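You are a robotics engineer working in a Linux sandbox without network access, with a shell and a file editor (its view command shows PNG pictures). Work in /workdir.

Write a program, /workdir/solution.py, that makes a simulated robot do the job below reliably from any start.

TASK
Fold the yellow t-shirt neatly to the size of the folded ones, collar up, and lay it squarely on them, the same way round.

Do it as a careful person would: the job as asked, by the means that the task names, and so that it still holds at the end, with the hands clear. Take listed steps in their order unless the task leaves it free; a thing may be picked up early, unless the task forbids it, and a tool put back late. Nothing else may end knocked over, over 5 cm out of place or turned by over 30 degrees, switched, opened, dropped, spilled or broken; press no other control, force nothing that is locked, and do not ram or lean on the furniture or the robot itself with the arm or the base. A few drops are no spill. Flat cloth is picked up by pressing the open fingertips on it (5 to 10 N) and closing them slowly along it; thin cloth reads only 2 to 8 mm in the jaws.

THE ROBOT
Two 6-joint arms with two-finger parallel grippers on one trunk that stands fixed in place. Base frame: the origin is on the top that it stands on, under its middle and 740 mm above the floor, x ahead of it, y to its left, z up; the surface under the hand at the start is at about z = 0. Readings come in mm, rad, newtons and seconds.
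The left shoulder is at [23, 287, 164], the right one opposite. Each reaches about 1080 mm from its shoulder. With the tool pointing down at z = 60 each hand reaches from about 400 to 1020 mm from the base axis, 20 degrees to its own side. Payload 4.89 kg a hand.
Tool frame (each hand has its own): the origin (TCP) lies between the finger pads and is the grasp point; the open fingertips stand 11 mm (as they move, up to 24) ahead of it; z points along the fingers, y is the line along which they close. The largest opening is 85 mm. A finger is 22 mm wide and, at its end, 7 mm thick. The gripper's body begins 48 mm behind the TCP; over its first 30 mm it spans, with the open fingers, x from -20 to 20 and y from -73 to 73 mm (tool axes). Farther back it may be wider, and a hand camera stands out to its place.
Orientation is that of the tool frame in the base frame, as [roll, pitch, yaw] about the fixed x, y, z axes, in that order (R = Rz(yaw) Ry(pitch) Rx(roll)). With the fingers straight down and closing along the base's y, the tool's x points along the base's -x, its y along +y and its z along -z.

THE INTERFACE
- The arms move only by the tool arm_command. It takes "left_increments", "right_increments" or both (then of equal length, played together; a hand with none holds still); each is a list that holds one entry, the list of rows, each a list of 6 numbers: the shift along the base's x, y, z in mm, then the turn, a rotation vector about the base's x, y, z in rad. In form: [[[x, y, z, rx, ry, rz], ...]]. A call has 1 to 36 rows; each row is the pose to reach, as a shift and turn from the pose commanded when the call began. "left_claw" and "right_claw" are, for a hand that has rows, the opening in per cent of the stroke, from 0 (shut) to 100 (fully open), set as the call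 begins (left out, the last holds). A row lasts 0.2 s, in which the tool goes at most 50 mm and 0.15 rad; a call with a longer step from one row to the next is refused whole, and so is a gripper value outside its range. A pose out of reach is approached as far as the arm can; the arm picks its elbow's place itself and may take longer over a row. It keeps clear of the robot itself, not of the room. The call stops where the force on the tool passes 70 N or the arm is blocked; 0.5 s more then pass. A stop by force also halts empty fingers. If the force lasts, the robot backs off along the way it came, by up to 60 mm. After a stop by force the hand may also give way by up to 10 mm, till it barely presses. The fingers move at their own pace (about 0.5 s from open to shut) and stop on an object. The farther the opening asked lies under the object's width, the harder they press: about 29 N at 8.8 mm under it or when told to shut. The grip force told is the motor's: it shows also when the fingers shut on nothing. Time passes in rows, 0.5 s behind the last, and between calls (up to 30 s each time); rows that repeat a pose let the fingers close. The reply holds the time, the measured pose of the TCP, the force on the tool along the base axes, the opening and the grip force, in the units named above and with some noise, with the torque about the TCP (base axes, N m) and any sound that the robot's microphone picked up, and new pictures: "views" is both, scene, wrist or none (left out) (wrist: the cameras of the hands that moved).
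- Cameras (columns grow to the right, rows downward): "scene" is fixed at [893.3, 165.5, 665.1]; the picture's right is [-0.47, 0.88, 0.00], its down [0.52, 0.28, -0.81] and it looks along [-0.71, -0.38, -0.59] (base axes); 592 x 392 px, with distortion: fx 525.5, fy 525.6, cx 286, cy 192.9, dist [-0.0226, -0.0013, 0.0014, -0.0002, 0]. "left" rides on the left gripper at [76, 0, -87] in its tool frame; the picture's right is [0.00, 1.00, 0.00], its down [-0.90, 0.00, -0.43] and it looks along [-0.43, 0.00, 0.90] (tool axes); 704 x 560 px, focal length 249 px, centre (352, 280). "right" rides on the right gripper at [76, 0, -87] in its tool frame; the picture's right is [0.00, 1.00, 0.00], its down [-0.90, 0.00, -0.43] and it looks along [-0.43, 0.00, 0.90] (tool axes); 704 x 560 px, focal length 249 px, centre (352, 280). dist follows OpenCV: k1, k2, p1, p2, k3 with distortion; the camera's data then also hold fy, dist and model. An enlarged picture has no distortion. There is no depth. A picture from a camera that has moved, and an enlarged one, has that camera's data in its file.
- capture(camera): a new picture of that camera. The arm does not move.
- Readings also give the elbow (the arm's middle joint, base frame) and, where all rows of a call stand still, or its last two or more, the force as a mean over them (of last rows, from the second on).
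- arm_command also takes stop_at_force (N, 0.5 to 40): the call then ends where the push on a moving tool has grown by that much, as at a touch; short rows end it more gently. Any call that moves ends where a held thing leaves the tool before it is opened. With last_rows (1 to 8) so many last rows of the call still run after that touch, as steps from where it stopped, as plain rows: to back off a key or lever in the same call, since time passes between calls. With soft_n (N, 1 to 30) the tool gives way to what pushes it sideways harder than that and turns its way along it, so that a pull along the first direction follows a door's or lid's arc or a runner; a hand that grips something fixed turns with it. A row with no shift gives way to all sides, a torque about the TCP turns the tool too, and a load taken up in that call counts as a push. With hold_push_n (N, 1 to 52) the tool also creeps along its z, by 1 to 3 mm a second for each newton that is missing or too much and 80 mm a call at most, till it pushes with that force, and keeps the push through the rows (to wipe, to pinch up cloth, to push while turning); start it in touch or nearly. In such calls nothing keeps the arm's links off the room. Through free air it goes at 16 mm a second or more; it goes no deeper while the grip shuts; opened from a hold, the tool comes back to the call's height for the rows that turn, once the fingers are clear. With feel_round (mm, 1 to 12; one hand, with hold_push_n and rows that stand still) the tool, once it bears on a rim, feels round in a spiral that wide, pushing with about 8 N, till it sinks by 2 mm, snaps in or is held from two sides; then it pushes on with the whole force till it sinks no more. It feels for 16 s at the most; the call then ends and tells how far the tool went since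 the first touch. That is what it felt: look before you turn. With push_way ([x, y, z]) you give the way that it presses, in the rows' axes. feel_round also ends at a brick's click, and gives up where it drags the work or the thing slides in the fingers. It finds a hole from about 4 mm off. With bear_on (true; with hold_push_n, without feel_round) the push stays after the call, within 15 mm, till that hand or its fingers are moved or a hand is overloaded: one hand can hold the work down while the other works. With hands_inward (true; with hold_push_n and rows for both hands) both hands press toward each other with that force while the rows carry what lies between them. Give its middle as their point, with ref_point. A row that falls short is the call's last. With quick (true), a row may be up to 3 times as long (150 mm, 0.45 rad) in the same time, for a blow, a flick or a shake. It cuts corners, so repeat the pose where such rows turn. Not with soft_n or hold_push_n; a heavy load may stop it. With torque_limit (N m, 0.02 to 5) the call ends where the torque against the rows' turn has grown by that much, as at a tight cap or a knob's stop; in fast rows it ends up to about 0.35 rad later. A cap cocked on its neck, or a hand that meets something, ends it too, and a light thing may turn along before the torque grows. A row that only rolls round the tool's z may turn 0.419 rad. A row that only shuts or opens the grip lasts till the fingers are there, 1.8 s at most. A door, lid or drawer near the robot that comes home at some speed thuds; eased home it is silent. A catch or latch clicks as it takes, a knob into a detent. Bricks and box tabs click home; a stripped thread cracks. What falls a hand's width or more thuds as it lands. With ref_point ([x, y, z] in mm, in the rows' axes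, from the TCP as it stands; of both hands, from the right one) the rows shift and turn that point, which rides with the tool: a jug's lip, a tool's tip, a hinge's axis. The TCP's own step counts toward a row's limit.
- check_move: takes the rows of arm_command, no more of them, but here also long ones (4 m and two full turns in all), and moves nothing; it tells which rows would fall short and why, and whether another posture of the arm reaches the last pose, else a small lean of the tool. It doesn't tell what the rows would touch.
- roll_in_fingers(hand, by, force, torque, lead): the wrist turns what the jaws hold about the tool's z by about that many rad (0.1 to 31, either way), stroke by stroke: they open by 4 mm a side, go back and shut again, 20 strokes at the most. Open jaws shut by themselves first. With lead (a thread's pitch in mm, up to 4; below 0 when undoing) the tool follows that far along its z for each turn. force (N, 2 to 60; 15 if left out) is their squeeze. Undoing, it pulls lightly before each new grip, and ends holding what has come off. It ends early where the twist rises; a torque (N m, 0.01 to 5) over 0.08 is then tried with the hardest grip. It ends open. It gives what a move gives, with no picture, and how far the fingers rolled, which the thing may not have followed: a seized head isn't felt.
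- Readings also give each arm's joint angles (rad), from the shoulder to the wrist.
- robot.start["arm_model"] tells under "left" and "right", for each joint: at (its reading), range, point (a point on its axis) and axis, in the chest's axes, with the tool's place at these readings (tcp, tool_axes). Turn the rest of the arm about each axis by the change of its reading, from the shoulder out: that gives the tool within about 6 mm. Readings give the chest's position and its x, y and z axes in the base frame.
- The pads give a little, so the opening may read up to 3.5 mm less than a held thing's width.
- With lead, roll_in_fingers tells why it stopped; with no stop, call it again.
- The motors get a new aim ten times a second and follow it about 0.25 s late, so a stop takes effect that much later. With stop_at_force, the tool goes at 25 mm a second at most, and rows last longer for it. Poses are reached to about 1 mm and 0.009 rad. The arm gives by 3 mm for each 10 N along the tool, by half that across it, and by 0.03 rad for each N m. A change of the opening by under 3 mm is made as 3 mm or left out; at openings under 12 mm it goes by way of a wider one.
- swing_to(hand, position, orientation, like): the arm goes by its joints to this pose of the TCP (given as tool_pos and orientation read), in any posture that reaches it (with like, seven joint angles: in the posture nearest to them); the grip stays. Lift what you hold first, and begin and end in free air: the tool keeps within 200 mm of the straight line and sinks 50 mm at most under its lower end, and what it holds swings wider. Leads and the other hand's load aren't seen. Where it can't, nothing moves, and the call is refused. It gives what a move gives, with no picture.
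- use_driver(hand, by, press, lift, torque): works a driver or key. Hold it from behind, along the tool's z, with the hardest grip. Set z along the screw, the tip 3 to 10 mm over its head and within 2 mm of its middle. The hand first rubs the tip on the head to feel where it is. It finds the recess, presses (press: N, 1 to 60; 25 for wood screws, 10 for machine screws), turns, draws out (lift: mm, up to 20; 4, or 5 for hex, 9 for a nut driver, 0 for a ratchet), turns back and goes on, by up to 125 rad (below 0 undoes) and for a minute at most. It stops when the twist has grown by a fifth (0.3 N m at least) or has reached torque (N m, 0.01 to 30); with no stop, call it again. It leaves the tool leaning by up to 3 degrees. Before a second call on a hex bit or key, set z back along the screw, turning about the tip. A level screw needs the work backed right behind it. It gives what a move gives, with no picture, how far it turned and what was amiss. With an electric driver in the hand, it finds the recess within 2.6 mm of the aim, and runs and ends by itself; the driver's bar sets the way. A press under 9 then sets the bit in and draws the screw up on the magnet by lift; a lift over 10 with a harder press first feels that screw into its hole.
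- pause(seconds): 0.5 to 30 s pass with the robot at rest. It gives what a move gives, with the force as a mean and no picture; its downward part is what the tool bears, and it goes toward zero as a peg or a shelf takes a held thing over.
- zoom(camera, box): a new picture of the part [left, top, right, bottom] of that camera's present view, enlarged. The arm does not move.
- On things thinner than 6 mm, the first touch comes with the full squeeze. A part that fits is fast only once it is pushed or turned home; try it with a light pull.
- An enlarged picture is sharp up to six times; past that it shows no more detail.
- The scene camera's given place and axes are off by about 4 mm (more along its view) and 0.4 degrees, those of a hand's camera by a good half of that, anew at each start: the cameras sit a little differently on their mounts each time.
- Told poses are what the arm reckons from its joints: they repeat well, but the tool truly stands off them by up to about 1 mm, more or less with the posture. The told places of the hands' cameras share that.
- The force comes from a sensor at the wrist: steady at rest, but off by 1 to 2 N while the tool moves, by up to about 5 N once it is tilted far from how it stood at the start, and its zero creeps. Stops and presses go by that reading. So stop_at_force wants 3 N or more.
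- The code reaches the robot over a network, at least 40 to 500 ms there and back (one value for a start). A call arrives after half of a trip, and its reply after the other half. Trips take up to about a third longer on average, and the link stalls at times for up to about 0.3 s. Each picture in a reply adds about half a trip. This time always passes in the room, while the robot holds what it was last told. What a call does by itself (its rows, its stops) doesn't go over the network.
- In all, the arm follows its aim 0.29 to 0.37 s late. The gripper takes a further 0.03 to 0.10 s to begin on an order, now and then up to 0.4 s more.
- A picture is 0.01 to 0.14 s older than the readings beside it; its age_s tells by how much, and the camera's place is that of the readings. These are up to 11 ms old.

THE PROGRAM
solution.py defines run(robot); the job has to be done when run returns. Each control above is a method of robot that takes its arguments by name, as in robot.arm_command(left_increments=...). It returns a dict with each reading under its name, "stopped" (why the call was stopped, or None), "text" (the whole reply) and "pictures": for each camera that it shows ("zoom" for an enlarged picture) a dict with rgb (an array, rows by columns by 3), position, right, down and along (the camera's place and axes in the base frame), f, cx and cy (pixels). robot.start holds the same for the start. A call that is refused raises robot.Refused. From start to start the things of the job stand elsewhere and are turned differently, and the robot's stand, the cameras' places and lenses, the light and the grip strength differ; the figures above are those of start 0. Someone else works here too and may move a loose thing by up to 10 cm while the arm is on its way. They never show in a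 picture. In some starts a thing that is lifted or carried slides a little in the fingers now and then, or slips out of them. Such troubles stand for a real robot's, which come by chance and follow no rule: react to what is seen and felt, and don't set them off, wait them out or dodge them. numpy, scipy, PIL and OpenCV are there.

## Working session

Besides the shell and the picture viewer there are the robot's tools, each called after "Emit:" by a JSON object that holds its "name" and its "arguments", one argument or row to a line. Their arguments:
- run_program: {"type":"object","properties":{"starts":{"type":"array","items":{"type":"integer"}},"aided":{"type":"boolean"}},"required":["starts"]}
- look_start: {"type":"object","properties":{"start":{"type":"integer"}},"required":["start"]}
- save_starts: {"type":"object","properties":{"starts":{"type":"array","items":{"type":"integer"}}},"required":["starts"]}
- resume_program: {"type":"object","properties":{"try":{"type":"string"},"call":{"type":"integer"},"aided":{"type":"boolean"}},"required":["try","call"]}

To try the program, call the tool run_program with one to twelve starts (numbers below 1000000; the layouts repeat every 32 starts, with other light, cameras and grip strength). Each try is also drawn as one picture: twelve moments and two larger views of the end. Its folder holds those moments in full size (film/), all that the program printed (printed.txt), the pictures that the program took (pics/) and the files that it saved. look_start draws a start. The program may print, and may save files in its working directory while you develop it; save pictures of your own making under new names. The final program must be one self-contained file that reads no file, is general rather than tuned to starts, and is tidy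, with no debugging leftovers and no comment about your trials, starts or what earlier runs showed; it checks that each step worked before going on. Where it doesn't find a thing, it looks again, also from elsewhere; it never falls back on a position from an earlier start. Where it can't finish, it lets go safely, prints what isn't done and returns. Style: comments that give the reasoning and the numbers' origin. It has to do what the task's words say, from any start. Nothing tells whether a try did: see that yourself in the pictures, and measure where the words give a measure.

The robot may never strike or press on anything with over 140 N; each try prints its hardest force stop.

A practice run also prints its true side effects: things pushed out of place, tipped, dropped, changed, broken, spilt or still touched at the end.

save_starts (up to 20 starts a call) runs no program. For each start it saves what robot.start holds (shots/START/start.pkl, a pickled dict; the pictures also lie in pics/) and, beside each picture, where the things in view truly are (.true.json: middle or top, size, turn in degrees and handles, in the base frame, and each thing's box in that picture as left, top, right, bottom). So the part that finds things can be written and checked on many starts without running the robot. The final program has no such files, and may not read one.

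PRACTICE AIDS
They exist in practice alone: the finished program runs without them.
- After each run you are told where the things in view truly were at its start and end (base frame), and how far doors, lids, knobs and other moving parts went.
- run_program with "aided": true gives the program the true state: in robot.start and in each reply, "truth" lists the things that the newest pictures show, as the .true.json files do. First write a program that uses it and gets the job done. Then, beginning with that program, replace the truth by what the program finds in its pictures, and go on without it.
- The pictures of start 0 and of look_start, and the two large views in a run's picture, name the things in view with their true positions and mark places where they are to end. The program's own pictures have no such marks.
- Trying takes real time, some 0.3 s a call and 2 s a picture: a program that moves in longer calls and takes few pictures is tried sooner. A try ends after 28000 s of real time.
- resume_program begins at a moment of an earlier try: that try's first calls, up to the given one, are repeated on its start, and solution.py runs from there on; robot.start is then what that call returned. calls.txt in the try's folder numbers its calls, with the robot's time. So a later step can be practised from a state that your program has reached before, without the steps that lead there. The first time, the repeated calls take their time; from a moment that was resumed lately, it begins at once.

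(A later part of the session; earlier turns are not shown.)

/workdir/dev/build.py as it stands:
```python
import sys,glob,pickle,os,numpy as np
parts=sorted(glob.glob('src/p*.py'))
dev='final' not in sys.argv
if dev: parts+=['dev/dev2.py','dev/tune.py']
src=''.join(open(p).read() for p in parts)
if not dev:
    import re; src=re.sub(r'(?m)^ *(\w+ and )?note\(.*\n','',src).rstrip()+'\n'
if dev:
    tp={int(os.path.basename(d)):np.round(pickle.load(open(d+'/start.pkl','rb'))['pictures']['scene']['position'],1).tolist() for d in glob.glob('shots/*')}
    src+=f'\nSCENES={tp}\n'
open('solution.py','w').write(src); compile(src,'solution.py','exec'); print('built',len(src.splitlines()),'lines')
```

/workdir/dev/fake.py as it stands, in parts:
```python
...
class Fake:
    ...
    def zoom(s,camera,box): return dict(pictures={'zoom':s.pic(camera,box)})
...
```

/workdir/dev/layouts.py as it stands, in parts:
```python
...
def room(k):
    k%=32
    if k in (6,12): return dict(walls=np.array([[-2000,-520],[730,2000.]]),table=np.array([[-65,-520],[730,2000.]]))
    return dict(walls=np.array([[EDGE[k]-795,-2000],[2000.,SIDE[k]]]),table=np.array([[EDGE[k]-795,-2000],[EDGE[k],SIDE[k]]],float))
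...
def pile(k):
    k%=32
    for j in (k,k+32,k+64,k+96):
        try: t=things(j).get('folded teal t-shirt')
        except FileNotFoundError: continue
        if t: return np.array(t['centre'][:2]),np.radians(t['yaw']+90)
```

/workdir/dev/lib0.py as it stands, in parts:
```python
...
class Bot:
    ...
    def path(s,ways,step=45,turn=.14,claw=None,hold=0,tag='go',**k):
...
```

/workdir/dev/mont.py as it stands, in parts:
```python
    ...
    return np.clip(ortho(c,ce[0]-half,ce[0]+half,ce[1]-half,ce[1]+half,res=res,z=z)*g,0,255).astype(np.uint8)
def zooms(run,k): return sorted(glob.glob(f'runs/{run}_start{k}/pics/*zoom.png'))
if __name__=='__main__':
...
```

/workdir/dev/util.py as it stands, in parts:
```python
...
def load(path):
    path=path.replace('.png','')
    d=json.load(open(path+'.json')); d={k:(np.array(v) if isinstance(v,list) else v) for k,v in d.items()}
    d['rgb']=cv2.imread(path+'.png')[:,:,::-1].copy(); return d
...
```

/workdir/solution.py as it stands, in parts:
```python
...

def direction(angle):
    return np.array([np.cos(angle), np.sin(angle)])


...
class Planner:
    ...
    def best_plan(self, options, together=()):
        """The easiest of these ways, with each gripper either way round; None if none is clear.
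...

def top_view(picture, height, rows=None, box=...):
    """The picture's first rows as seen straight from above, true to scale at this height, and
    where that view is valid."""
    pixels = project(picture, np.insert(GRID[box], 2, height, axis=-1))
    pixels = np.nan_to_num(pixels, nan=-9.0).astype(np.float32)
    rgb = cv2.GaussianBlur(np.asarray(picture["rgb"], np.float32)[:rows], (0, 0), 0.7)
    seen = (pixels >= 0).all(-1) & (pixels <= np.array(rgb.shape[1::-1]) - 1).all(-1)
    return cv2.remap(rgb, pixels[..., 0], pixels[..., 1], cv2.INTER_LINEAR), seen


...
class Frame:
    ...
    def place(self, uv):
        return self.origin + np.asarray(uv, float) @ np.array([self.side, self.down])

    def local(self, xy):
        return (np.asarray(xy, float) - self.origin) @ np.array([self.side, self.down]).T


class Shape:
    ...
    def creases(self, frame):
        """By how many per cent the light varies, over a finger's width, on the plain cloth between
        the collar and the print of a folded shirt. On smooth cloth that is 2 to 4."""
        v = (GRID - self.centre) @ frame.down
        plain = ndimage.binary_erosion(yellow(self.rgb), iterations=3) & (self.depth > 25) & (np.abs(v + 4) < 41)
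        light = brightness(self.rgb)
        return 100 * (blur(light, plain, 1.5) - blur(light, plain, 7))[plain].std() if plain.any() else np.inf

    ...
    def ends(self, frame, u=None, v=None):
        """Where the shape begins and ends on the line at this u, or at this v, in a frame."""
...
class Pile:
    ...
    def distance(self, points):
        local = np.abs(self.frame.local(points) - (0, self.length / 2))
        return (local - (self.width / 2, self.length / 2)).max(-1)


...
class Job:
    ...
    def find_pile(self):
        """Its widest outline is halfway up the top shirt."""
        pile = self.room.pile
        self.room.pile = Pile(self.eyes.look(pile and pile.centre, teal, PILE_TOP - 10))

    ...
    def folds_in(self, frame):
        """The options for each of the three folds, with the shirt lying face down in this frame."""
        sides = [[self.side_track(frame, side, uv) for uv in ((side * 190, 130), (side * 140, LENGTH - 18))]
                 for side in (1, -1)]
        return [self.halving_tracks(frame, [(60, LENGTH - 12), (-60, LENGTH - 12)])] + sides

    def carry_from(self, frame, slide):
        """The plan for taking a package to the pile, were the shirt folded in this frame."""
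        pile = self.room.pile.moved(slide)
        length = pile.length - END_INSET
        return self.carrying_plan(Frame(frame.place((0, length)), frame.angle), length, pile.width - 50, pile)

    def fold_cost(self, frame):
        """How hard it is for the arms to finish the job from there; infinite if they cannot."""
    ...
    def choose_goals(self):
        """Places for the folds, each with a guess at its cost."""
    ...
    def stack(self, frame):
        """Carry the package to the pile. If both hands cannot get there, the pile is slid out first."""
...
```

```bash
cd /workdir; export OMP_NUM_THREADS=1 OPENBLAS_NUM_THREADS=1
cat > tmp/inj.py <<'E'
# fake with injected mishaps: a missed pinch, and an arm that falls short
import sys,os,time,io,contextlib; sys.path.insert(0,'/workdir/dev')
import fake, numpy as np
src=open('/workdir/solution.py').read()
class F2(fake.Fake):
    n=0; m=0; miss=(); short=()
    def arm_command(s,**a):
        hs=[h for h in('left','right') if h+'_increments' in a]
        if a.get(hs[0]+'_claw')==0:
            s.n+=1
            if s.n in s.miss:
                r=dict(s.r); r[hs[0]+'_opening']=0.0; r['stopped']=None; s.r=r; print('missed',s.n,file=sys.stderr); return r
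        if a.get(hs[0]+'_claw') and abs(a[hs[0]+'_claw']-40/.85)<.01 and len(a[hs[0]+'_increments'][0])>4:
            s.m+=1
            if s.m in s.short:
                r=dict(s.r); r['stopped']=None; s.r=r; print('short',s.m,file=sys.stderr); return r
        return super().arm_command(**a)
k=sys.argv[1]; d=f'/workdir/tmp/f{k}'; os.makedirs(d,exist_ok=True); os.chdir(d)
if os.path.exists('log.txt'): os.remove('log.txt')
g={}; exec(compile(src,'solution.py','exec'),g); f=F2(int(k),g); f.miss=eval(sys.argv[2]); f.short=eval(sys.argv[3]); t=time.time()
g['run'](f); print(k,f.state,time.time()-t,f.r['time_s'])
E
(python3 dev/fake.py 0 1 8 11 31 > tmp/a0.txt 2>&1 & (python3 tmp/inj.py 2 "(1,3,5,8,10)" "(3,6,7,11,12,13)" 2>&1 | cut -c1-160 | tail -50 > tmp/a1.txt); wait); cat tmp/a0.txt tmp/a1.txt
```

```text
0 AB 19s sim 167 ['222', '105'] cost 0.4 0.5 0.8 0.0 0.5 0.7 ['None pile=[279, 293] angle=32.']
1 AB 30s sim 165 ['222', '255'] cost 0.4 0.4 0.0 0.3 0.4 0.4 ['None pile=[337, 373] angle=14.']
8 AB 20s sim 168 ['222', '89'] cost 0.6 0.6 0.4 0.0 0.7 0.5 ['None pile=[287, 251] angle=355']
11 AB 47s sim 157 ['222', '270'] cost 0.6 0.3 0.1 0.4 0.7 0.7 ['None pile=[303, 441] angle=8.0']
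31 AB 23s sim 164 ['222', '105'] cost 0.4 0.4 0.4 0.0 0.6 0.8 ['None pile=[289, 305] angle=27.']
short 3
short 6
short 7
missed 1
short 11
short 12
short 13
missed 3
missed 5
missed 8
missed 10
2 pile 29.358527183532715 249.4
```

```bash
cd /workdir; export OMP_NUM_THREADS=1 OPENBLAS_NUM_THREADS=1; python3 dev/build.py final; awk 'length>120{print FILENAME":"FNR": "$0}' solution.py; grep -n "note(\|log(\|time\.\|open(" solution.py; python3 -m pyflakes solution.py 2>&1 | head; python3 tmp/inj.py 8 "()" "()"; for d in runs/028/*/; do echo $d $(tail -1 $d/calls.txt | cut -c1-70); done; ls runs/028/ runs/028/*395*; cat dev/endview.py dev/dev2.py
```

```text
built 1638 lines
608:    return np.log(rgb.sum(-1) + 5)
python3.13: No module named pyflakes
8 pile 19.5352680683136 167.6
runs/028/*/
import cv2,glob,numpy as np,sys
ims=[]
for k in sys.argv[2].split(','):
    f=sorted(glob.glob(f'runs/{sys.argv[1]}_start{k}/film/*.png'))[-1]; im=cv2.imread(f)
    b,g,r=[im[...,i].astype(float) for i in range(3)]; m=(b<0.55*g)&(r>0.9*g)&(r<1.4*g)&(g>30); ys,xs=np.nonzero(cv2.erode(m.astype(np.uint8),np.ones((5,5))))
    if len(xs)<50: ims.append(cv2.resize(im,(360,270))); continue
    cx,cy=int(np.median(xs)),int(np.median(ys)); im=cv2.copyMakeBorder(im,200,200,200,200,0); h=int(np.sqrt(len(xs))*1.1); h=min(h,190)
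    ims.append(cv2.resize(im[cy+200-int(h*.7):cy+200+int(h*.8),cx+200-h:cx+200+h],(360,270),interpolation=cv2.INTER_CUBIC))
while len(ims)%3: ims.append(0*ims[0])
cv2.imwrite('tmp/a.png',np.vstack([np.hstack(ims[i:i+3]) for i in range(0,len(ims),3)]))
# ---- development only
import time,json,sys
LOG=open('log.txt','a')
def log(*a):
    print(*a,file=LOG,flush=True)
def note(tag,**k):
    f=lambda v: np.round(v).astype(int).tolist() if isinstance(v,np.ndarray) else round(float(v),1) if isinstance(v,(float,np.floating)) else v
    log('@',tag,' '.join(f'{a}={f(b)}' for a,b in k.items()),f'cpu={time.process_time()-CPU0:.0f}')
CPU0=time.process_time()
class Spy:
    def __init__(s,robot):
        s._r=robot; s.start=robot.start; s.Refused=robot.Refused; s.n=0; s.t0=time.time()
    def __getattr__(s,name):
        f=getattr(s._r,name)
        def call(**a):
            t=time.time(); r=f(**a); s.n+=1
            hs=[h for h in HANDS if h+'_increments' in a]
            n=len(a[hs[0]+'_increments'][0]) if hs else 0
            ex={k.replace('left_',''):(round(v) if isinstance(v,float) else v) for k,v in a.items() if 'increments' not in k and k not in('box','right_claw')}
            log(f"  #{s.n} {name[:4]} {n}r {ex} real {time.time()-t:.0f}/{time.time()-s.t0:.0f} t {r.get('time_s')}",*[f"| {h[0]} {np.round(r[h+'_tool_pos']).astype(int).tolist()} F{np.round(r[h+'_force']).astype(int).tolist()} o{r[h+'_opening']}" for h in hs],(r.get('stopped') or '')[:130])
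            if r.get('pictures') and r.get('truth'): log('   TRUTH',s.n,json.dumps([t for t in r['truth'] if 'blue' not in t['name']]))
            return r
        return call
_bp=Planner.best_plan
def _best_plan(self,options,together=()):
    p=_bp(self,options,together)
    if {sys._getframe(i).f_code.co_name for i in (1,2)}&{'carry_from','can_finish','trial','fold_cost','<module>','ev'}: pass
    elif p: note('plan',gap=p.gap,cost=p.cost,yaw=np.degrees([[w[p.given[3]].yaw,w[-1].yaw] for w in p.ways.values()]),end=np.array([w[-1].tip for w in p.ways.values()]),lean=np.degrees([w[-1].lean for w in p.ways.values()]))
    else: note('noplan')
    return p
Planner.best_plan=_best_plan
_mv=Hands.move
def _move(self,ways,*a,**k):
    try: return _mv(self,ways,*a,**k)
    except Trouble:
        f=lambda p:(np.round(p.tip).astype(int).tolist(),round(np.degrees(p.yaw)),None if p.lean is None or isinstance(p.lean,str) else np.degrees(p.lean).round().astype(int).tolist())
        log('@ noroom',round(self.plan(ways).gap),{h:f(self.pose(h)) for h in HANDS},'->',{h:[f(p) for p in w[-2:]] for h,w in ways.items()}); raise
Hands.move=_move
def measures(shape,pile):
    local=pile.frame.local(shape.outline); low,high=local.min(0),local.max(0); m=dict(off=np.r_[low-(-pile.width/2,0),high-(pile.width/2,pile.length)],size=high-low)
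    try:
        sides=np.array([shape.ends(pile.frame,v=v) for v in range(55,196,10)])*(-1,1)
        middle=Frame(pile.frame.place(((low[0]+high[0])/2,low[1])),pile.frame.angle); neck,misfit=on_neck(shape,middle)
        m.update(u=sides[[0,6,13]],stick=(sides-np.median(sides,0)).max(),neck=middle.local(neck.origin)[0],misfit=misfit)
    except Trouble: pass
    return dict(m,crease=shape.creases(pile.frame),print=shape.print_area,bare=shape.bare_area,flaw=flaw_of(shape,pile),pile=pile.centre,angle=np.degrees(pile.frame.angle))
_run=run
def run(robot):
    import traceback
    p=robot.start['pictures'].get('scene')
    k=None
    if p is not None:
        k=min(SCENES,key=lambda k:np.linalg.norm(np.subtract(SCENES[k],p['position'])))
        if np.linalg.norm(np.subtract(SCENES[k],p['position']))>1: k=None
    log('variant',k,VARS.get(k))
    inject(**VARS.get(k,{}))
    try: _run(Spy(robot))
    except Exception as e:
        log(traceback.format_exc()); print('EXC',repr(e)[:100])
tail: cannot open 'runs/028/*//calls.txt' for reading: No such file or directory
ls: cannot access 'runs/028/': No such file or directory
ls: cannot access 'runs/028/*395*': No such file or directory
```

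```bash
cd /workdir; for d in runs/028_*/; do echo $d $(grep '^  #' $d/log.txt | tail -1 | grep -o '#[0-9]* \|real [0-9/]* t [0-9.]*' | tr '\n' ' '); done; ls runs/028_start395 runs/028_start395/pics | head -50; cat runs/028_start395/printed.txt | tail; tail -3 runs/028_start395/calls.txt
```

```text
runs/028_start244/ #80 real 1/2547 t
runs/028_start259/ #78 real 2/2497 t
runs/028_start300/ #133 real 1/3535 t
runs/028_start324/ #77 real 2/2365 t
runs/028_start360/ #78 real 1/2296 t
runs/028_start395/ #77 real 2/2459 t
runs/028_start437/ #138 real 2/3678 t
runs/028_start466/ #77 real 2/2079 t
runs/028_start502/ #77 real 3/2230 t
runs/028_start537/ #77 real 2/2182 t
runs/028_start574/ #78 real 1/2170 t
runs/028_start607/ #92 real 8/2617 t 291.7
runs/028_start395:
calls.txt
film
film.png
log.txt
pics
printed.txt
solution.py

runs/028_start395/pics:
000_left.json
000_left.png
000_right.json
000_right.png
000_scene.json
000_scene.png
002_left.json
002_left.png
003_right.json
003_right.png
006_zoom.json
006_zoom.png
009_left.json
009_left.png
010_right.json
010_right.png
012_zoom.json
012_zoom.png
015_zoom.json
015_zoom.png
017_zoom.json
017_zoom.png
032_zoom.json
032_zoom.png
046_zoom.json
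046_zoom.png
058_zoom.json
058_zoom.png
069_zoom.json
069_zoom.png
082_zoom.json
082_zoom.png
084_zoom.json
084_zoom.png
100_zoom.json
100_zoom.png
75 240.0 s arm_command
76 245.8 s arm_command
77 246.2 s zoom
```

Emit:
{"name": "run_program", "arguments": {
  "starts": [1000,1001,1002,1003,1004,1005,1006,1007,1008,1009,1010,1011]
}}

```text
start 1000: the program ran to its end; ended at 237 s after 90 calls; force stops 0; side effects: none; picture: runs/030_start1000/film.png
truly, at the start (base frame, mm): yellow t-shirt middle [299.0, -2.0, 26.0], its own corners (two of the hem, then the upper outer ends) [[282.0, 4.0, 1.0], [317.0, -53.0, 1.0], [339.0, -89.0, 5.0], [232.0, 70.0, 1.0]], the middle of its top edge [302.0, -117.0, 1.0], 24% lying open; folded teal t-shirt middle [287.0, 251.0, 31.0], turned 85.0 degrees; folded blue t-shirt middle [278.0, 253.0, 10.0], turned 82.0 degrees
truly, at the end (base frame, mm): yellow t-shirt middle [294.0, 252.0, 55.0], its own corners (two of the hem, then the upper outer ends) [[192.0, 210.0, 54.0], [195.0, 269.0, 59.0], [274.0, 312.0, 53.0], [261.0, 267.0, 70.0]], the middle of its top edge [183.0, 271.0, 56.0], 26% lying open

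start 1001: the program ran to its end; ended at 271 s after 88 calls; force stops 0; side effects: none; picture: runs/030_start1001/film.png
truly, at the start (base frame, mm): yellow t-shirt middle [309.0, -103.0, 26.0], its own corners (two of the hem, then the upper outer ends) [[291.0, -100.0, 1.0], [334.0, -151.0, 1.0], [361.0, -183.0, 5.0], [232.0, -42.0, 1.0]], the middle of its top edge [329.0, -217.0, 1.0], 24% lying open; folded teal t-shirt middle [276.0, 277.0, 31.0], turned 115.0 degrees; folded blue t-shirt middle [269.0, 272.0, 10.0], turned 112.0 degrees
truly, at the end (base frame, mm): yellow t-shirt middle [286.0, 294.0, 57.0], its own corners (two of the hem, then the upper outer ends) [[248.0, 197.0, 48.0], [193.0, 313.0, 43.0], [250.0, 329.0, 54.0], [240.0, 314.0, 71.0]], the middle of its top edge [181.0, 241.0, 43.0], 28% lying open

start 1002: the program ran to its end; ended at 193 s after 77 calls; force stops 0; side effects: none; picture: runs/030_start1002/film.png
truly, at the start (base frame, mm): yellow t-shirt middle [306.0, 118.0, 26.0], its own corners (two of the hem, then the upper outer ends) [[290.0, 128.0, 1.0], [312.0, 65.0, 1.0], [327.0, 25.0, 5.0], [255.0, 203.0, 1.0]], the middle of its top edge [284.0, 5.0, 1.0], 24% lying open; folded teal t-shirt middle [323.0, 428.0, 31.0], turned 61.0 degrees
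truly, at the end (base frame, mm): yellow t-shirt middle [340.0, 422.0, 56.0], its own corners (two of the hem, then the upper outer ends) [[273.0, 414.0, 49.0], [285.0, 511.0, 43.0], [329.0, 481.0, 54.0], [321.0, 472.0, 73.0]], the middle of its top edge [232.0, 480.0, 43.0], 29% lying open

start 1003: the program ran to its end; ended at 224 s after 77 calls; force stops 0; side effects: none; picture: runs/030_start1003/film.png
truly, at the start (base frame, mm): yellow t-shirt middle [215.0, 62.0, 26.0], its own corners (two of the hem, then the upper outer ends) [[198.0, 70.0, 1.0], [227.0, 9.0, 1.0], [245.0, -29.0, 5.0], [156.0, 141.0, 1.0]], the middle of its top edge [205.0, -53.0, 1.0], 24% lying open
truly, at the end (base frame, mm): yellow t-shirt middle [309.0, 451.0, 55.0], its own corners (two of the hem, then the upper outer ends) [[233.0, 387.0, 46.0], [227.0, 546.0, 14.0], [252.0, 538.0, 47.0], [245.0, 446.0, 54.0]], the middle of its top edge [191.0, 440.0, 43.0], 29% lying open

start 1004: the program ran to its end; ended at 949 s after 323 calls; force stops 1, the hardest at 70 N; side effects: none; picture: runs/030_start1004/film.png
truly, at the start (base frame, mm): yellow t-shirt middle [203.0, 63.0, 26.0], its own corners (two of the hem, then the upper outer ends) [[221.0, 58.0, 1.0], [184.0, 113.0, 1.0], [161.0, 148.0, 5.0], [273.0, -7.0, 1.0]], the middle of its top edge [197.0, 178.0, 1.0], 24% lying open
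truly, at the end (base frame, mm): yellow t-shirt middle [444.0, 104.0, 11.0], its own corners (two of the hem, then the upper outer ends) [[402.0, 96.0, 14.0], [310.0, 199.0, 20.0], [365.0, 10.0, 8.0], [603.0, 59.0, 4.0]], the middle of its top edge [532.0, 37.0, 2.0], 45% lying open; folded teal t-shirt middle [224.0, -248.0, 31.0], turned -101.0 degrees; folded blue t-shirt middle [239.0, -247.0, 10.0], turned -103.0 degrees
Setback: a move went wrong: stopped in row 2 (right hand): the force on the tool passed its limit at 70 N (the readings are from after the stop); the commanded pose is now the measured one
Setback: the shirt does not come to lie flat
Setback: the shirt does not come to lie flat
Not done: the shirt does not come to lie flat

start 1005: the program ran to its end; ended at 267 s after 78 calls; force stops 0; side effects: none; picture: runs/030_start1005/film.png
truly, at the start (base frame, mm): yellow t-shirt middle [302.0, -30.0, 26.0], its own corners (two of the hem, then the upper outer ends) [[283.0, -30.0, 1.0], [334.0, -73.0, 1.0], [366.0, -100.0, 5.0], [215.0, 18.0, 1.0]], the middle of its top edge [340.0, -139.0, 1.0], 24% lying open; folded teal t-shirt middle [372.0, 292.0, 31.0], turned 96.0 degrees; folded blue t-shirt middle [360.0, 284.0, 10.0], turned 93.0 degrees
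truly, at the end (base frame, mm): yellow t-shirt middle [393.0, 282.0, 55.0], its own corners (two of the hem, then the upper outer ends) [[299.0, 229.0, 50.0], [277.0, 316.0, 44.0], [383.0, 300.0, 48.0], [399.0, 277.0, 67.0]], the middle of its top edge [290.0, 271.0, 46.0], 25% lying open

start 1006: the program ran to its end; ended at 224 s after 77 calls; force stops 0; side effects: none; picture: runs/030_start1006/film.png
truly, at the start (base frame, mm): yellow t-shirt middle [189.0, 26.0, 26.0], its own corners (two of the hem, then the upper outer ends) [[170.0, 30.0, 1.0], [212.0, -22.0, 1.0], [238.0, -55.0, 5.0], [114.0, 90.0, 1.0]], the middle of its top edge [204.0, -88.0, 1.0], 24% lying open; folded teal t-shirt middle [308.0, 479.0, 31.0], turned 101.0 degrees; folded blue t-shirt middle [297.0, 467.0, 10.0], turned 99.0 degrees
truly, at the end (base frame, mm): yellow t-shirt middle [327.0, 479.0, 56.0], its own corners (two of the hem, then the upper outer ends) [[303.0, 402.0, 43.0], [226.0, 531.0, 46.0], [305.0, 462.0, 47.0], [305.0, 472.0, 57.0]], the middle of its top edge [203.0, 473.0, 43.0], 30% lying open

start 1007: the program ran to its end; ended at 232 s after 77 calls; force stops 0; side effects: none; picture: runs/030_start1007/film.png
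truly, at the start (base frame, mm): yellow t-shirt middle [370.0, -73.0, 26.0], its own corners (two of the hem, then the upper outer ends) [[353.0, -66.0, 1.0], [385.0, -124.0, 1.0], [406.0, -161.0, 5.0], [306.0, 3.0, 1.0]], the middle of its top edge [367.0, -188.0, 1.0], 24% lying open; folded teal t-shirt middle [300.0, 351.0, 31.0], turned 101.0 degrees
truly, at the end (base frame, mm): yellow t-shirt middle [319.0, 354.0, 54.0], its own corners (two of the hem, then the upper outer ends) [[247.0, 277.0, 46.0], [204.0, 421.0, 50.0], [302.0, 414.0, 51.0], [274.0, 309.0, 51.0]], the middle of its top edge [207.0, 331.0, 43.0], 28% lying open

start 1008: the program ran to its end; ended at 242 s after 77 calls; force stops 0; side effects: none; picture: runs/030_start1008/film.png
truly, at the start (base frame, mm): yellow t-shirt middle [277.0, 262.0, 26.0], its own corners (two of the hem, then the upper outer ends) [[263.0, 275.0, 1.0], [272.0, 208.0, 1.0], [278.0, 167.0, 5.0], [245.0, 355.0, 1.0]], the middle of its top edge [232.0, 156.0, 1.0], 24% lying open; folded teal t-shirt middle [313.0, 523.0, 31.0], turned 61.0 degrees; folded blue t-shirt middle [304.0, 520.0, 10.0], turned 58.0 degrees
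truly, at the end (base frame, mm): yellow t-shirt middle [321.0, 521.0, 56.0], its own corners (two of the hem, then the upper outer ends) [[203.0, 517.0, 50.0], [249.0, 599.0, 50.0], [327.0, 592.0, 61.0], [260.0, 542.0, 48.0]], the middle of its top edge [225.0, 571.0, 45.0], 26% lying open

start 1009: the program ran to its end; ended at 240 s after 91 calls; force stops 0; side effects: none; picture: runs/030_start1009/film.png
truly, at the start (base frame, mm): yellow t-shirt middle [350.0, -7.0, 26.0], its own corners (two of the hem, then the upper outer ends) [[336.0, 6.0, 1.0], [344.0, -61.0, 1.0], [350.0, -102.0, 5.0], [319.0, 86.0, 1.0]], the middle of its top edge [304.0, -113.0, 1.0], 24% lying open; folded teal t-shirt middle [281.0, 324.0, 31.0], turned 102.0 degrees; folded blue t-shirt middle [271.0, 312.0, 10.0], turned 100.0 degrees
truly, at the end (base frame, mm): yellow t-shirt middle [289.0, 325.0, 56.0], its own corners (two of the hem, then the upper outer ends) [[198.0, 261.0, 54.0], [159.0, 358.0, 48.0], [262.0, 372.0, 53.0], [231.0, 356.0, 69.0]], the middle of its top edge [190.0, 298.0, 50.0], 27% lying open

start 1010: the program ran to its end; ended at 222 s after 77 calls; force stops 0; side effects: none; picture: runs/030_start1010/film.png
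truly, at the start (base frame, mm): yellow t-shirt middle [296.0, 27.0, 26.0], its own corners (two of the hem, then the upper outer ends) [[277.0, 25.0, 1.0], [332.0, -13.0, 1.0], [366.0, -37.0, 5.0], [205.0, 67.0, 1.0]], the middle of its top edge [343.0, -78.0, 1.0], 24% lying open; folded teal t-shirt middle [321.0, 408.0, 31.0], turned 108.0 degrees
truly, at the end (base frame, mm): yellow t-shirt middle [335.0, 413.0, 57.0], its own corners (two of the hem, then the upper outer ends) [[287.0, 346.0, 48.0], [249.0, 423.0, 55.0], [278.0, 450.0, 59.0], [284.0, 414.0, 65.0]], the middle of its top edge [220.0, 380.0, 43.0], 27% lying open

start 1011: the program ran to its end; ended at 205 s after 77 calls; force stops 0; side effects: none; picture: runs/030_start1011/film.png
truly, at the start (base frame, mm): yellow t-shirt middle [310.0, -84.0, 26.0], its own corners (two of the hem, then the upper outer ends) [[293.0, -74.0, 1.0], [317.0, -137.0, 1.0], [332.0, -176.0, 5.0], [258.0, 0.0, 1.0]], the middle of its top edge [289.0, -197.0, 1.0], 24% lying open; folded teal t-shirt middle [371.0, 338.0, 31.0], turned 80.0 degrees; folded blue t-shirt middle [361.0, 340.0, 10.0], turned 77.0 degrees
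truly, at the end (base frame, mm): yellow t-shirt middle [384.0, 341.0, 56.0], its own corners (two of the hem, then the upper outer ends) [[305.0, 317.0, 49.0], [295.0, 392.0, 47.0], [339.0, 384.0, 50.0], [380.0, 304.0, 50.0]], the middle of its top edge [267.0, 370.0, 43.0], 27% lying open
```

```bash
cd /workdir; cat > dev/fin.py <<'E'
# measure the end state of final-build tries from their last picture
import sys,glob,re,cv2,numpy as np; sys.path.insert(0,'/workdir/dev')
from util import load
g={}; exec(open('/workdir/solution.py').read(),g)
run=sys.argv[1]; ims=[]
for spec in sys.argv[2:]:
    k,x,y,a=spec.split(','); x,y,a=map(float,(x,y,a))
    Z=sorted(glob.glob(f'runs/{run}_start{k}/pics/*zoom.png')); p=load(Z[-1])
    rgb,seen=g['top_view'](p,56); m=g['largest'](g['yellow'](rgb)&seen); sh=g['Shape'](m,rgb)
    P=g['Pile'].__new__(g['Pile']); P.width,P.length=189,229; ang=np.radians(a-90); P.centre=np.array([x,y]); P.frame=g['Frame'](P.centre-114.5*g['direction'](ang),ang)
    L=P.frame.local(sh.outline); lo,hi=L.min(0)+2,L.max(0)-2
    try:
        sides=np.array([sh.ends(P.frame,v=v) for v in range(55,196,10)])*(-1,1); st=(sides-np.median(sides,0)).max(); sk=g['skew_of'](sh,P); fl=g['flaw_of'](sh,P)
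    except Exception as e: st=sk=np.nan; fl=repr(e)
    print(k,'size',np.round(hi-lo),'off',np.round(np.r_[lo-(-94.5,0),hi-(94.5,229)]),'stick %.0f skew %.0f crease %.1f'%(st,sk,sh.creases(P.frame)),fl)
    u,v=np.meshgrid(np.arange(-150,150,1.),np.arange(-35,265,1.)); xy=P.frame.place(np.stack([u,v],-1))
    px=g['project'](p,np.insert(xy,2,56,axis=-1)).astype(np.float32); im=cv2.remap(np.ascontiguousarray(p['rgb'][...,::-1]),px[...,0],px[...,1],cv2.INTER_LINEAR)
    im=np.clip(im*(170/np.percentile(im[100:200,100:200,2],70)),0,255).astype(np.uint8)
    cv2.rectangle(im,(150-95,35),(150+95,35+229),(255,255,255),1); cv2.putText(im,k,(4,16),0,.5,(0,0,255),2); ims.append(im)
while len(ims)%4: ims.append(0*ims[0])
cv2.imwrite('tmp/a.png',np.vstack([np.hstack(ims[i:i+4]) for i in range(0,len(ims),4)]))
E
grep -n "def load" -A8 dev/util.py; grep -n "def pile" -A12 dev/layouts.py
python3 - <<'E'
import sys; sys.path.insert(0,'dev')
import layouts as LY, numpy as np
print(LY.pile(11))
E
python3 dev/fin.py 030 1000,287,251,85 1001,276,277,115 1002,323,428,61 1003,303,441,98 1005,372,292,96 1006,308,479,101 1007,300,351,101 1008,313,523,61 1009,281,324,102 1010,321,408,108 1011,371,338,80
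```

```text
2:def load(path):
3-    path=path.replace('.png','')
4-    d=json.load(open(path+'.json')); d={k:(np.array(v) if isinstance(v,list) else v) for k,v in d.items()}
5-    d['rgb']=cv2.imread(path+'.png')[:,:,::-1].copy(); return d
6-def project(c,P):
7-    Q=np.asarray(P,float)-c['position']; z=Q@c['along']; z=np.where(z>1,z,np.nan); x=Q@c['right']/z; y=Q@c['down']/z
8-    if c.get('dist') is not None:
9-        k1,k2,p1,p2,k3=c['dist']; r2=x*x+y*y; r2=np.where(r2<1.5,r2,np.nan); g=1+k1*r2+k2*r2**2+k3*r2**3
10-        x,y=x*g+2*p1*x*y+p2*(r2+2*x*x),y*g+p1*(r2+2*y*y)+2*p2*x*y
21:def pile(k):
22-    k%=32
23-    for j in (k,k+32,k+64,k+96):
24-        try: t=things(j).get('folded teal t-shirt')
25-        except FileNotFoundError: continue
26-        if t: return np.array(t['centre'][:2]),np.radians(t['yaw']+90)
(array([303., 441.]), np.float64(3.2812189937493397))
1000 size [183. 223.] off [ -4.  -1. -10.  -7.] stick 7 skew -7 crease 3.1 None
1001 size [190. 229.] off [11.  3. 12.  3.] stick 9 skew 7 crease 4.0 None
1002 size [182. 241.] off [ 5. -3. -2.  9.] stick 7 skew 2 crease 2.8 None
1003 size [202. 239.] off [  7. -11.  20.  -1.] stick 15 skew 14 crease 2.6 None
1005 size [178. 209.] off [-10.  22. -21.   1.] stick 6 skew 0 crease 3.9 None
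1006 size [203. 231.] off [-7. -0.  7.  2.] stick 5 skew 5 crease 3.2 None
1007 size [200. 230.] off [-11.   9.  -0.  10.] stick 9 skew 5 crease 3.8 None
1008 size [179. 223.] off [ 6.  5. -3. -2.] stick 7 skew -1 crease 3.0 None
1009 size [198. 220.] off [-5.  4.  4. -5.] stick 11 skew -1 crease 3.9 None
1010 size [177. 238.] off [  3.  -2. -10.   6.] stick 5 skew 4 crease 2.7 None
1011 size [180. 231.] off [ 9. -3.  0. -1.] stick 7 skew 6 crease 2.0 None
```

View /workdir/tmp/a.png

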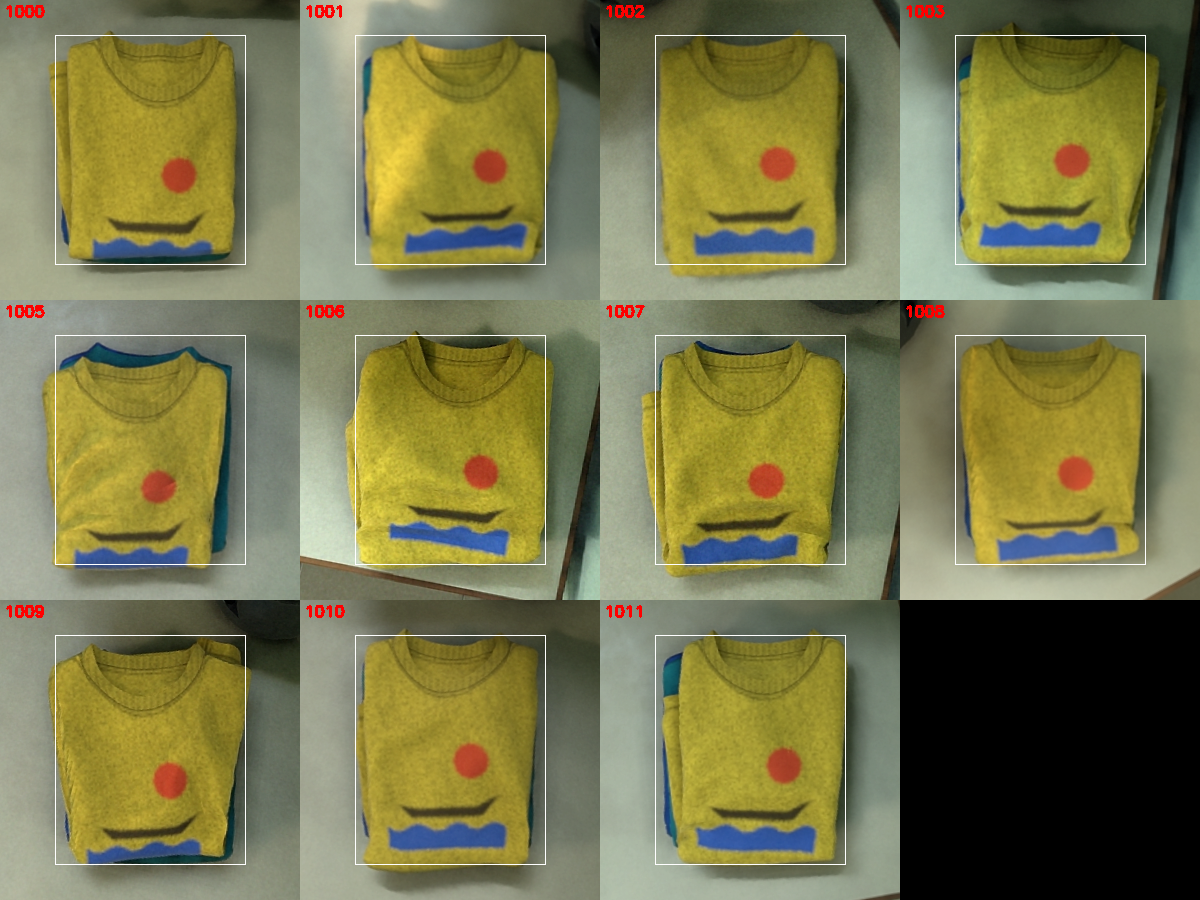

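View /workdir/runs/030_start1004/film.png

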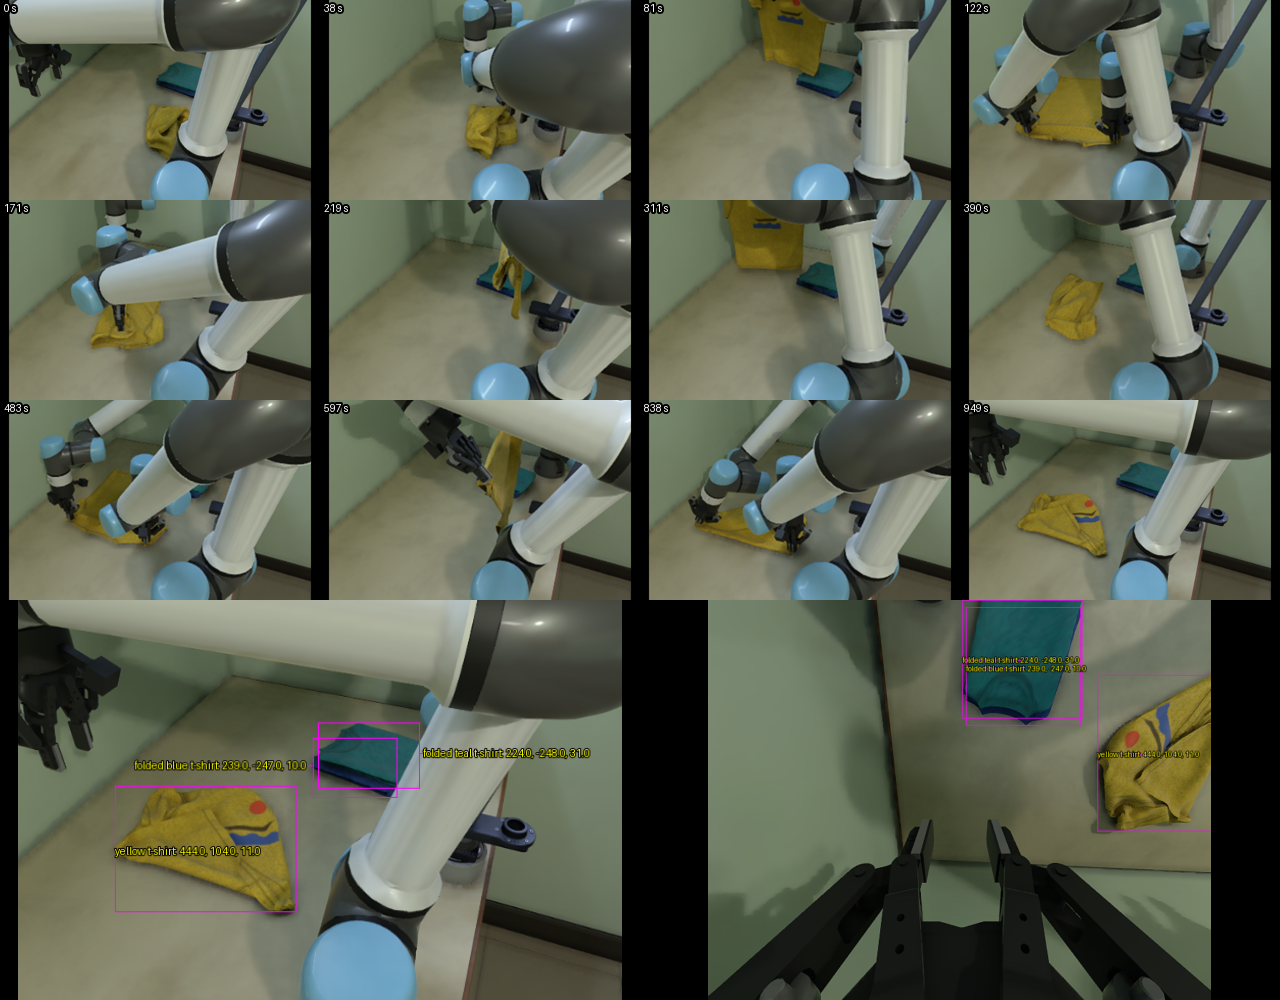

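```bash
cd /workdir; sed -n 55,110p runs/030_start1004/calls.txt | tr '\n' ';'; ls runs/030_start1004/film; python3 - <<'E'
import sys,glob,cv2,numpy as np; sys.path.insert(0,'dev')
from util import load
g={}; exec(open('solution.py').read(),g)
ims=[]
for f in sorted(glob.glob('runs/030_start1004/pics/*zoom.png')):
    p=load(f); rgb,seen=g['top_view'](p,4); im=np.ascontiguousarray(np.clip(rgb*1.3,0,255).astype(np.uint8)[60:420,250:680][::-1,::-1,::-1])
    im=cv2.resize(im,None,fx=.46,fy=.46,interpolation=cv2.INTER_AREA); cv2.putText(im,f.split('/')[-1][:3],(3,14),0,.5,(0,0,255),2); ims.append(im)
print(len(ims))
while len(ims)%8: ims.append(0*ims[0])
cv2.imwrite('tmp/a.png',np.vstack([np.hstack(ims[i:i+8]) for i in range(0,len(ims),8)]))
E
```

```text
55 157.1 s arm_command;56 158.2 s arm_command;57 163.5 s arm_command;58 163.6 s zoom;59 171.5 s arm_command;60 172.6 s arm_command;61 174.7 s arm_command;62 180.4 s arm_command;63 184.4 s arm_command;64 186.0 s arm_command;65 190.2 s arm_command;66 191.3 s arm_command;67 195.0 s arm_command;68 195.1 s zoom;69 197.1 s arm_command;70 197.2 s zoom;71 205.8 s arm_command;72 207.0 s arm_command;73 209.1 s arm_command;74 214.8 s arm_command;75 218.6 s arm_command;76 220.3 s arm_command;77 224.6 s arm_command;78 225.8 s arm_command;79 232.2 s arm_command;80 232.3 s zoom;81 236.8 s arm_command;82 238.5 s arm_command;83 239.8 s arm_command;84 245.6 s arm_command;85 249.5 s arm_command;86 253.6 s arm_command;87 257.7 s arm_command;88 258.8 s arm_command;89 262.5 s arm_command;90 262.6 s zoom;91 268.7 s arm_command;92 269.8 s arm_command;93 271.1 s arm_command;94 276.9 s arm_command;95 281.0 s arm_command;96 282.6 s arm_command;97 286.9 s arm_command;98 288.1 s arm_command;99 292.3 s arm_command;100 292.3 s zoom;101 299.4 s arm_command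;102 300.5 s arm_command;103 301.8 s arm_command;104 307.5 s arm_command;105 311.5 s arm_command;106 312.9 s arm_command;107 317.2 s arm_command;108 318.4 s arm_command;109 322.9 s arm_command;110 323.0 s zoom;00_0s.png
01_38s.png
02_81s.png
03_122s.png
04_171s.png
05_219s.png
06_311s.png
07_390s.png
08_483s.png
09_597s.png
10_838s.png
11_949s.png
46
```

View /workdir/tmp/a.png

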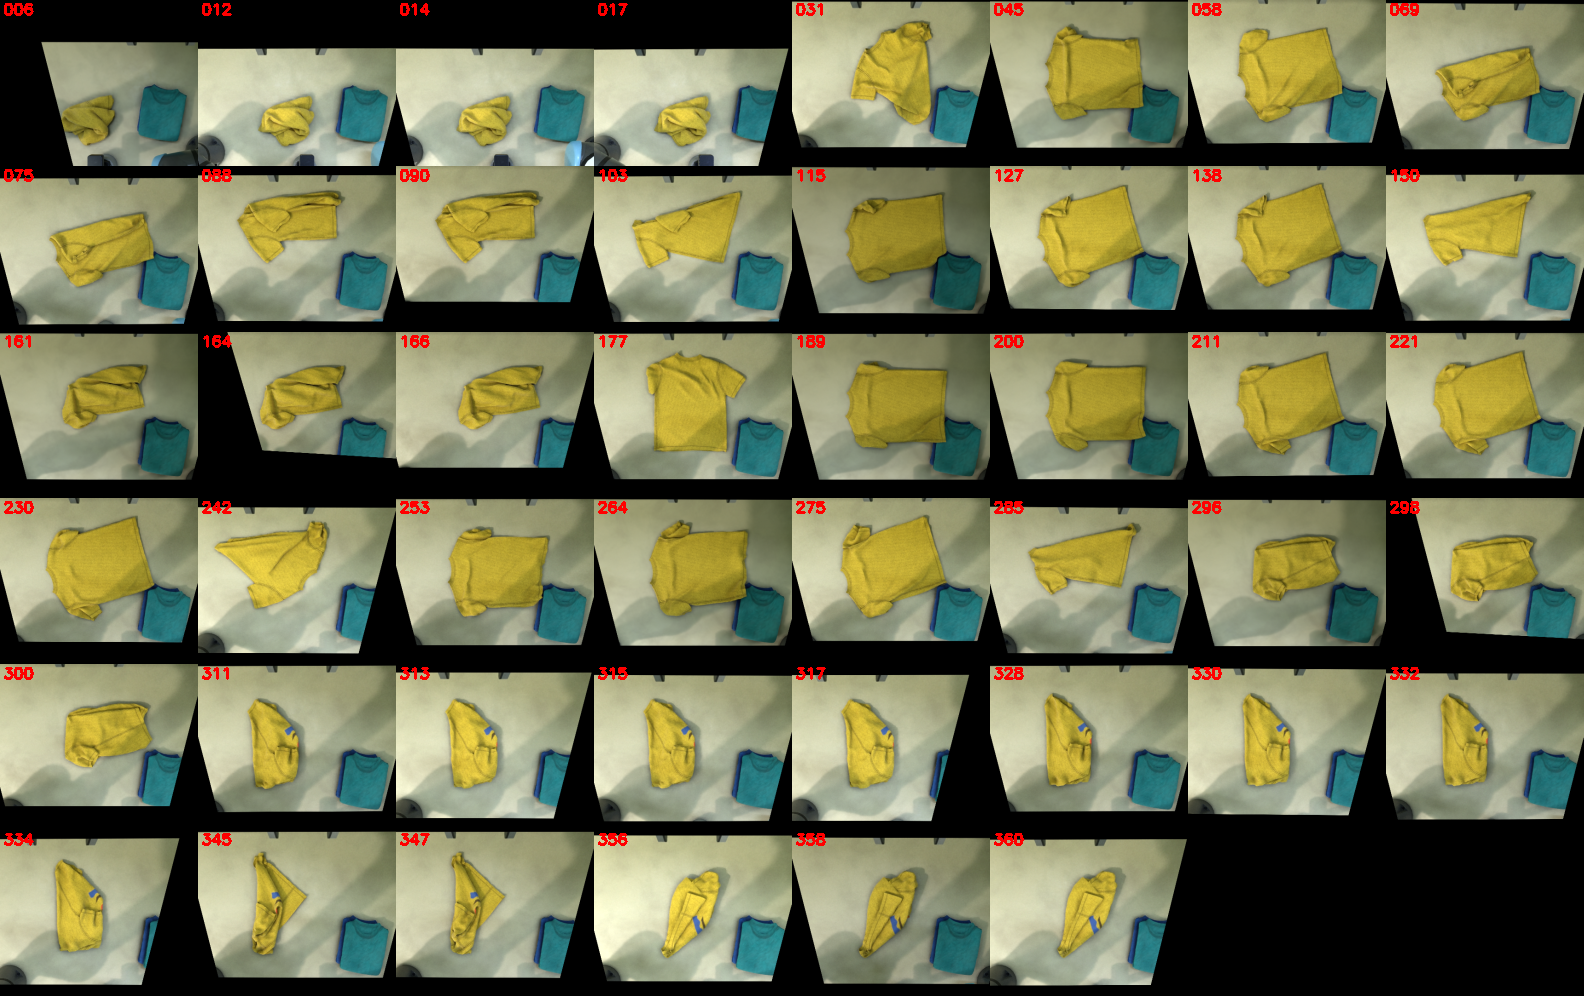

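```bash
cd /workdir; export OMP_NUM_THREADS=1 OPENBLAS_NUM_THREADS=1; cat > tmp/an.py <<'E'
import sys,glob,cv2,numpy as np,time; sys.path.insert(0,'dev')
from util import load
import fake
g={}; exec(open('solution.py').read(),g)
f=fake.Fake(1004,g); job=g['Job'](f); job.find_pile(); print(job.room.table,job.room.walls)
d='runs/030_start1004/pics/'
p=load(d+'006_zoom'); rgb,seen=g['top_view'](p,32); job.room.pile=g['Pile'](g['Shape'](g['largest'](g['teal'](rgb)&seen))); P=job.room.pile; print(P.centre,np.degrees(P.frame.angle),P.width,P.length)
t=time.time(); job.choose_goals(); print(len(job.goals),job.slide,time.time()-t)
for c,fr in job.goals[:40]:
    print(round(c,2),round(np.degrees(fr.angle)),fr.origin.round(),'pile gap',P.distance(fr.place([(150,425),(-150,425),(0,425),(75,425),(-75,425)])).round(), 'cost',round(job.fold_cost(fr),2))
for n in '045 058 115 127 138 177 189 200 211 221 230 253 264 275'.split():
    p=load(d+n+'_zoom'); rgb,seen=g['top_view'](p,4); sh=g['Shape'](g['largest'](g['yellow'](rgb)&seen),rgb)
    fit=g['fit_shirt'](sh); fr,mis=g['on_neck'](sh,fit.frame); ax=g['on_axis'](sh,fr)
    spots=[(s*u,v) for s in(1,-1) for u,v in((155,120),(120,385))]
    print(n,'area',sh.area,'mis %.1f'%mis,g['neck_points_show'](sh,fr),'len',sh.ends(fr,u=0).round(),'flat',g['lies_flat'](sh,fr),g['sample'](sh.depth,ax.place(spots)).round(),'ang',round(np.degrees(ax.angle)),ax.origin.round(),[bool(job.planner.best_plan(g['sharing'](t))) for t in job.folds_in(ax)],bool(job.carry_from(ax,0)),flush=True)
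E
timeout 560 python3 tmp/an.py
```

```text
Traceback (most recent call last):
  File "/workdir/tmp/an.py", line 5, in <module>
    f=fake.Fake(1004,g); job=g['Job'](f); job.find_pile(); print(job.room.table,job.room.walls)
  File "/workdir/dev/fake.py", line 14, in __init__
    s.k=k; s.g=g; s.start=LY.start(k); s.r=dict(s.start); s.r['pictures']={}; s.room=LY.room(k); s.mingap=99
                          ~~~~~~~~^^^
  File "/workdir/dev/layouts.py", line 11, in start
    def start(k): return pickle.load(open(f'/workdir/shots/{k}/start.pkl','rb'))
                                     ~~~~^^^^^^^^^^^^^^^^^^^^^^^^^^^^^^^^^^^^^^
FileNotFoundError: [Errno 2] No such file or directory: '/workdir/shots/1004/start.pkl'
```

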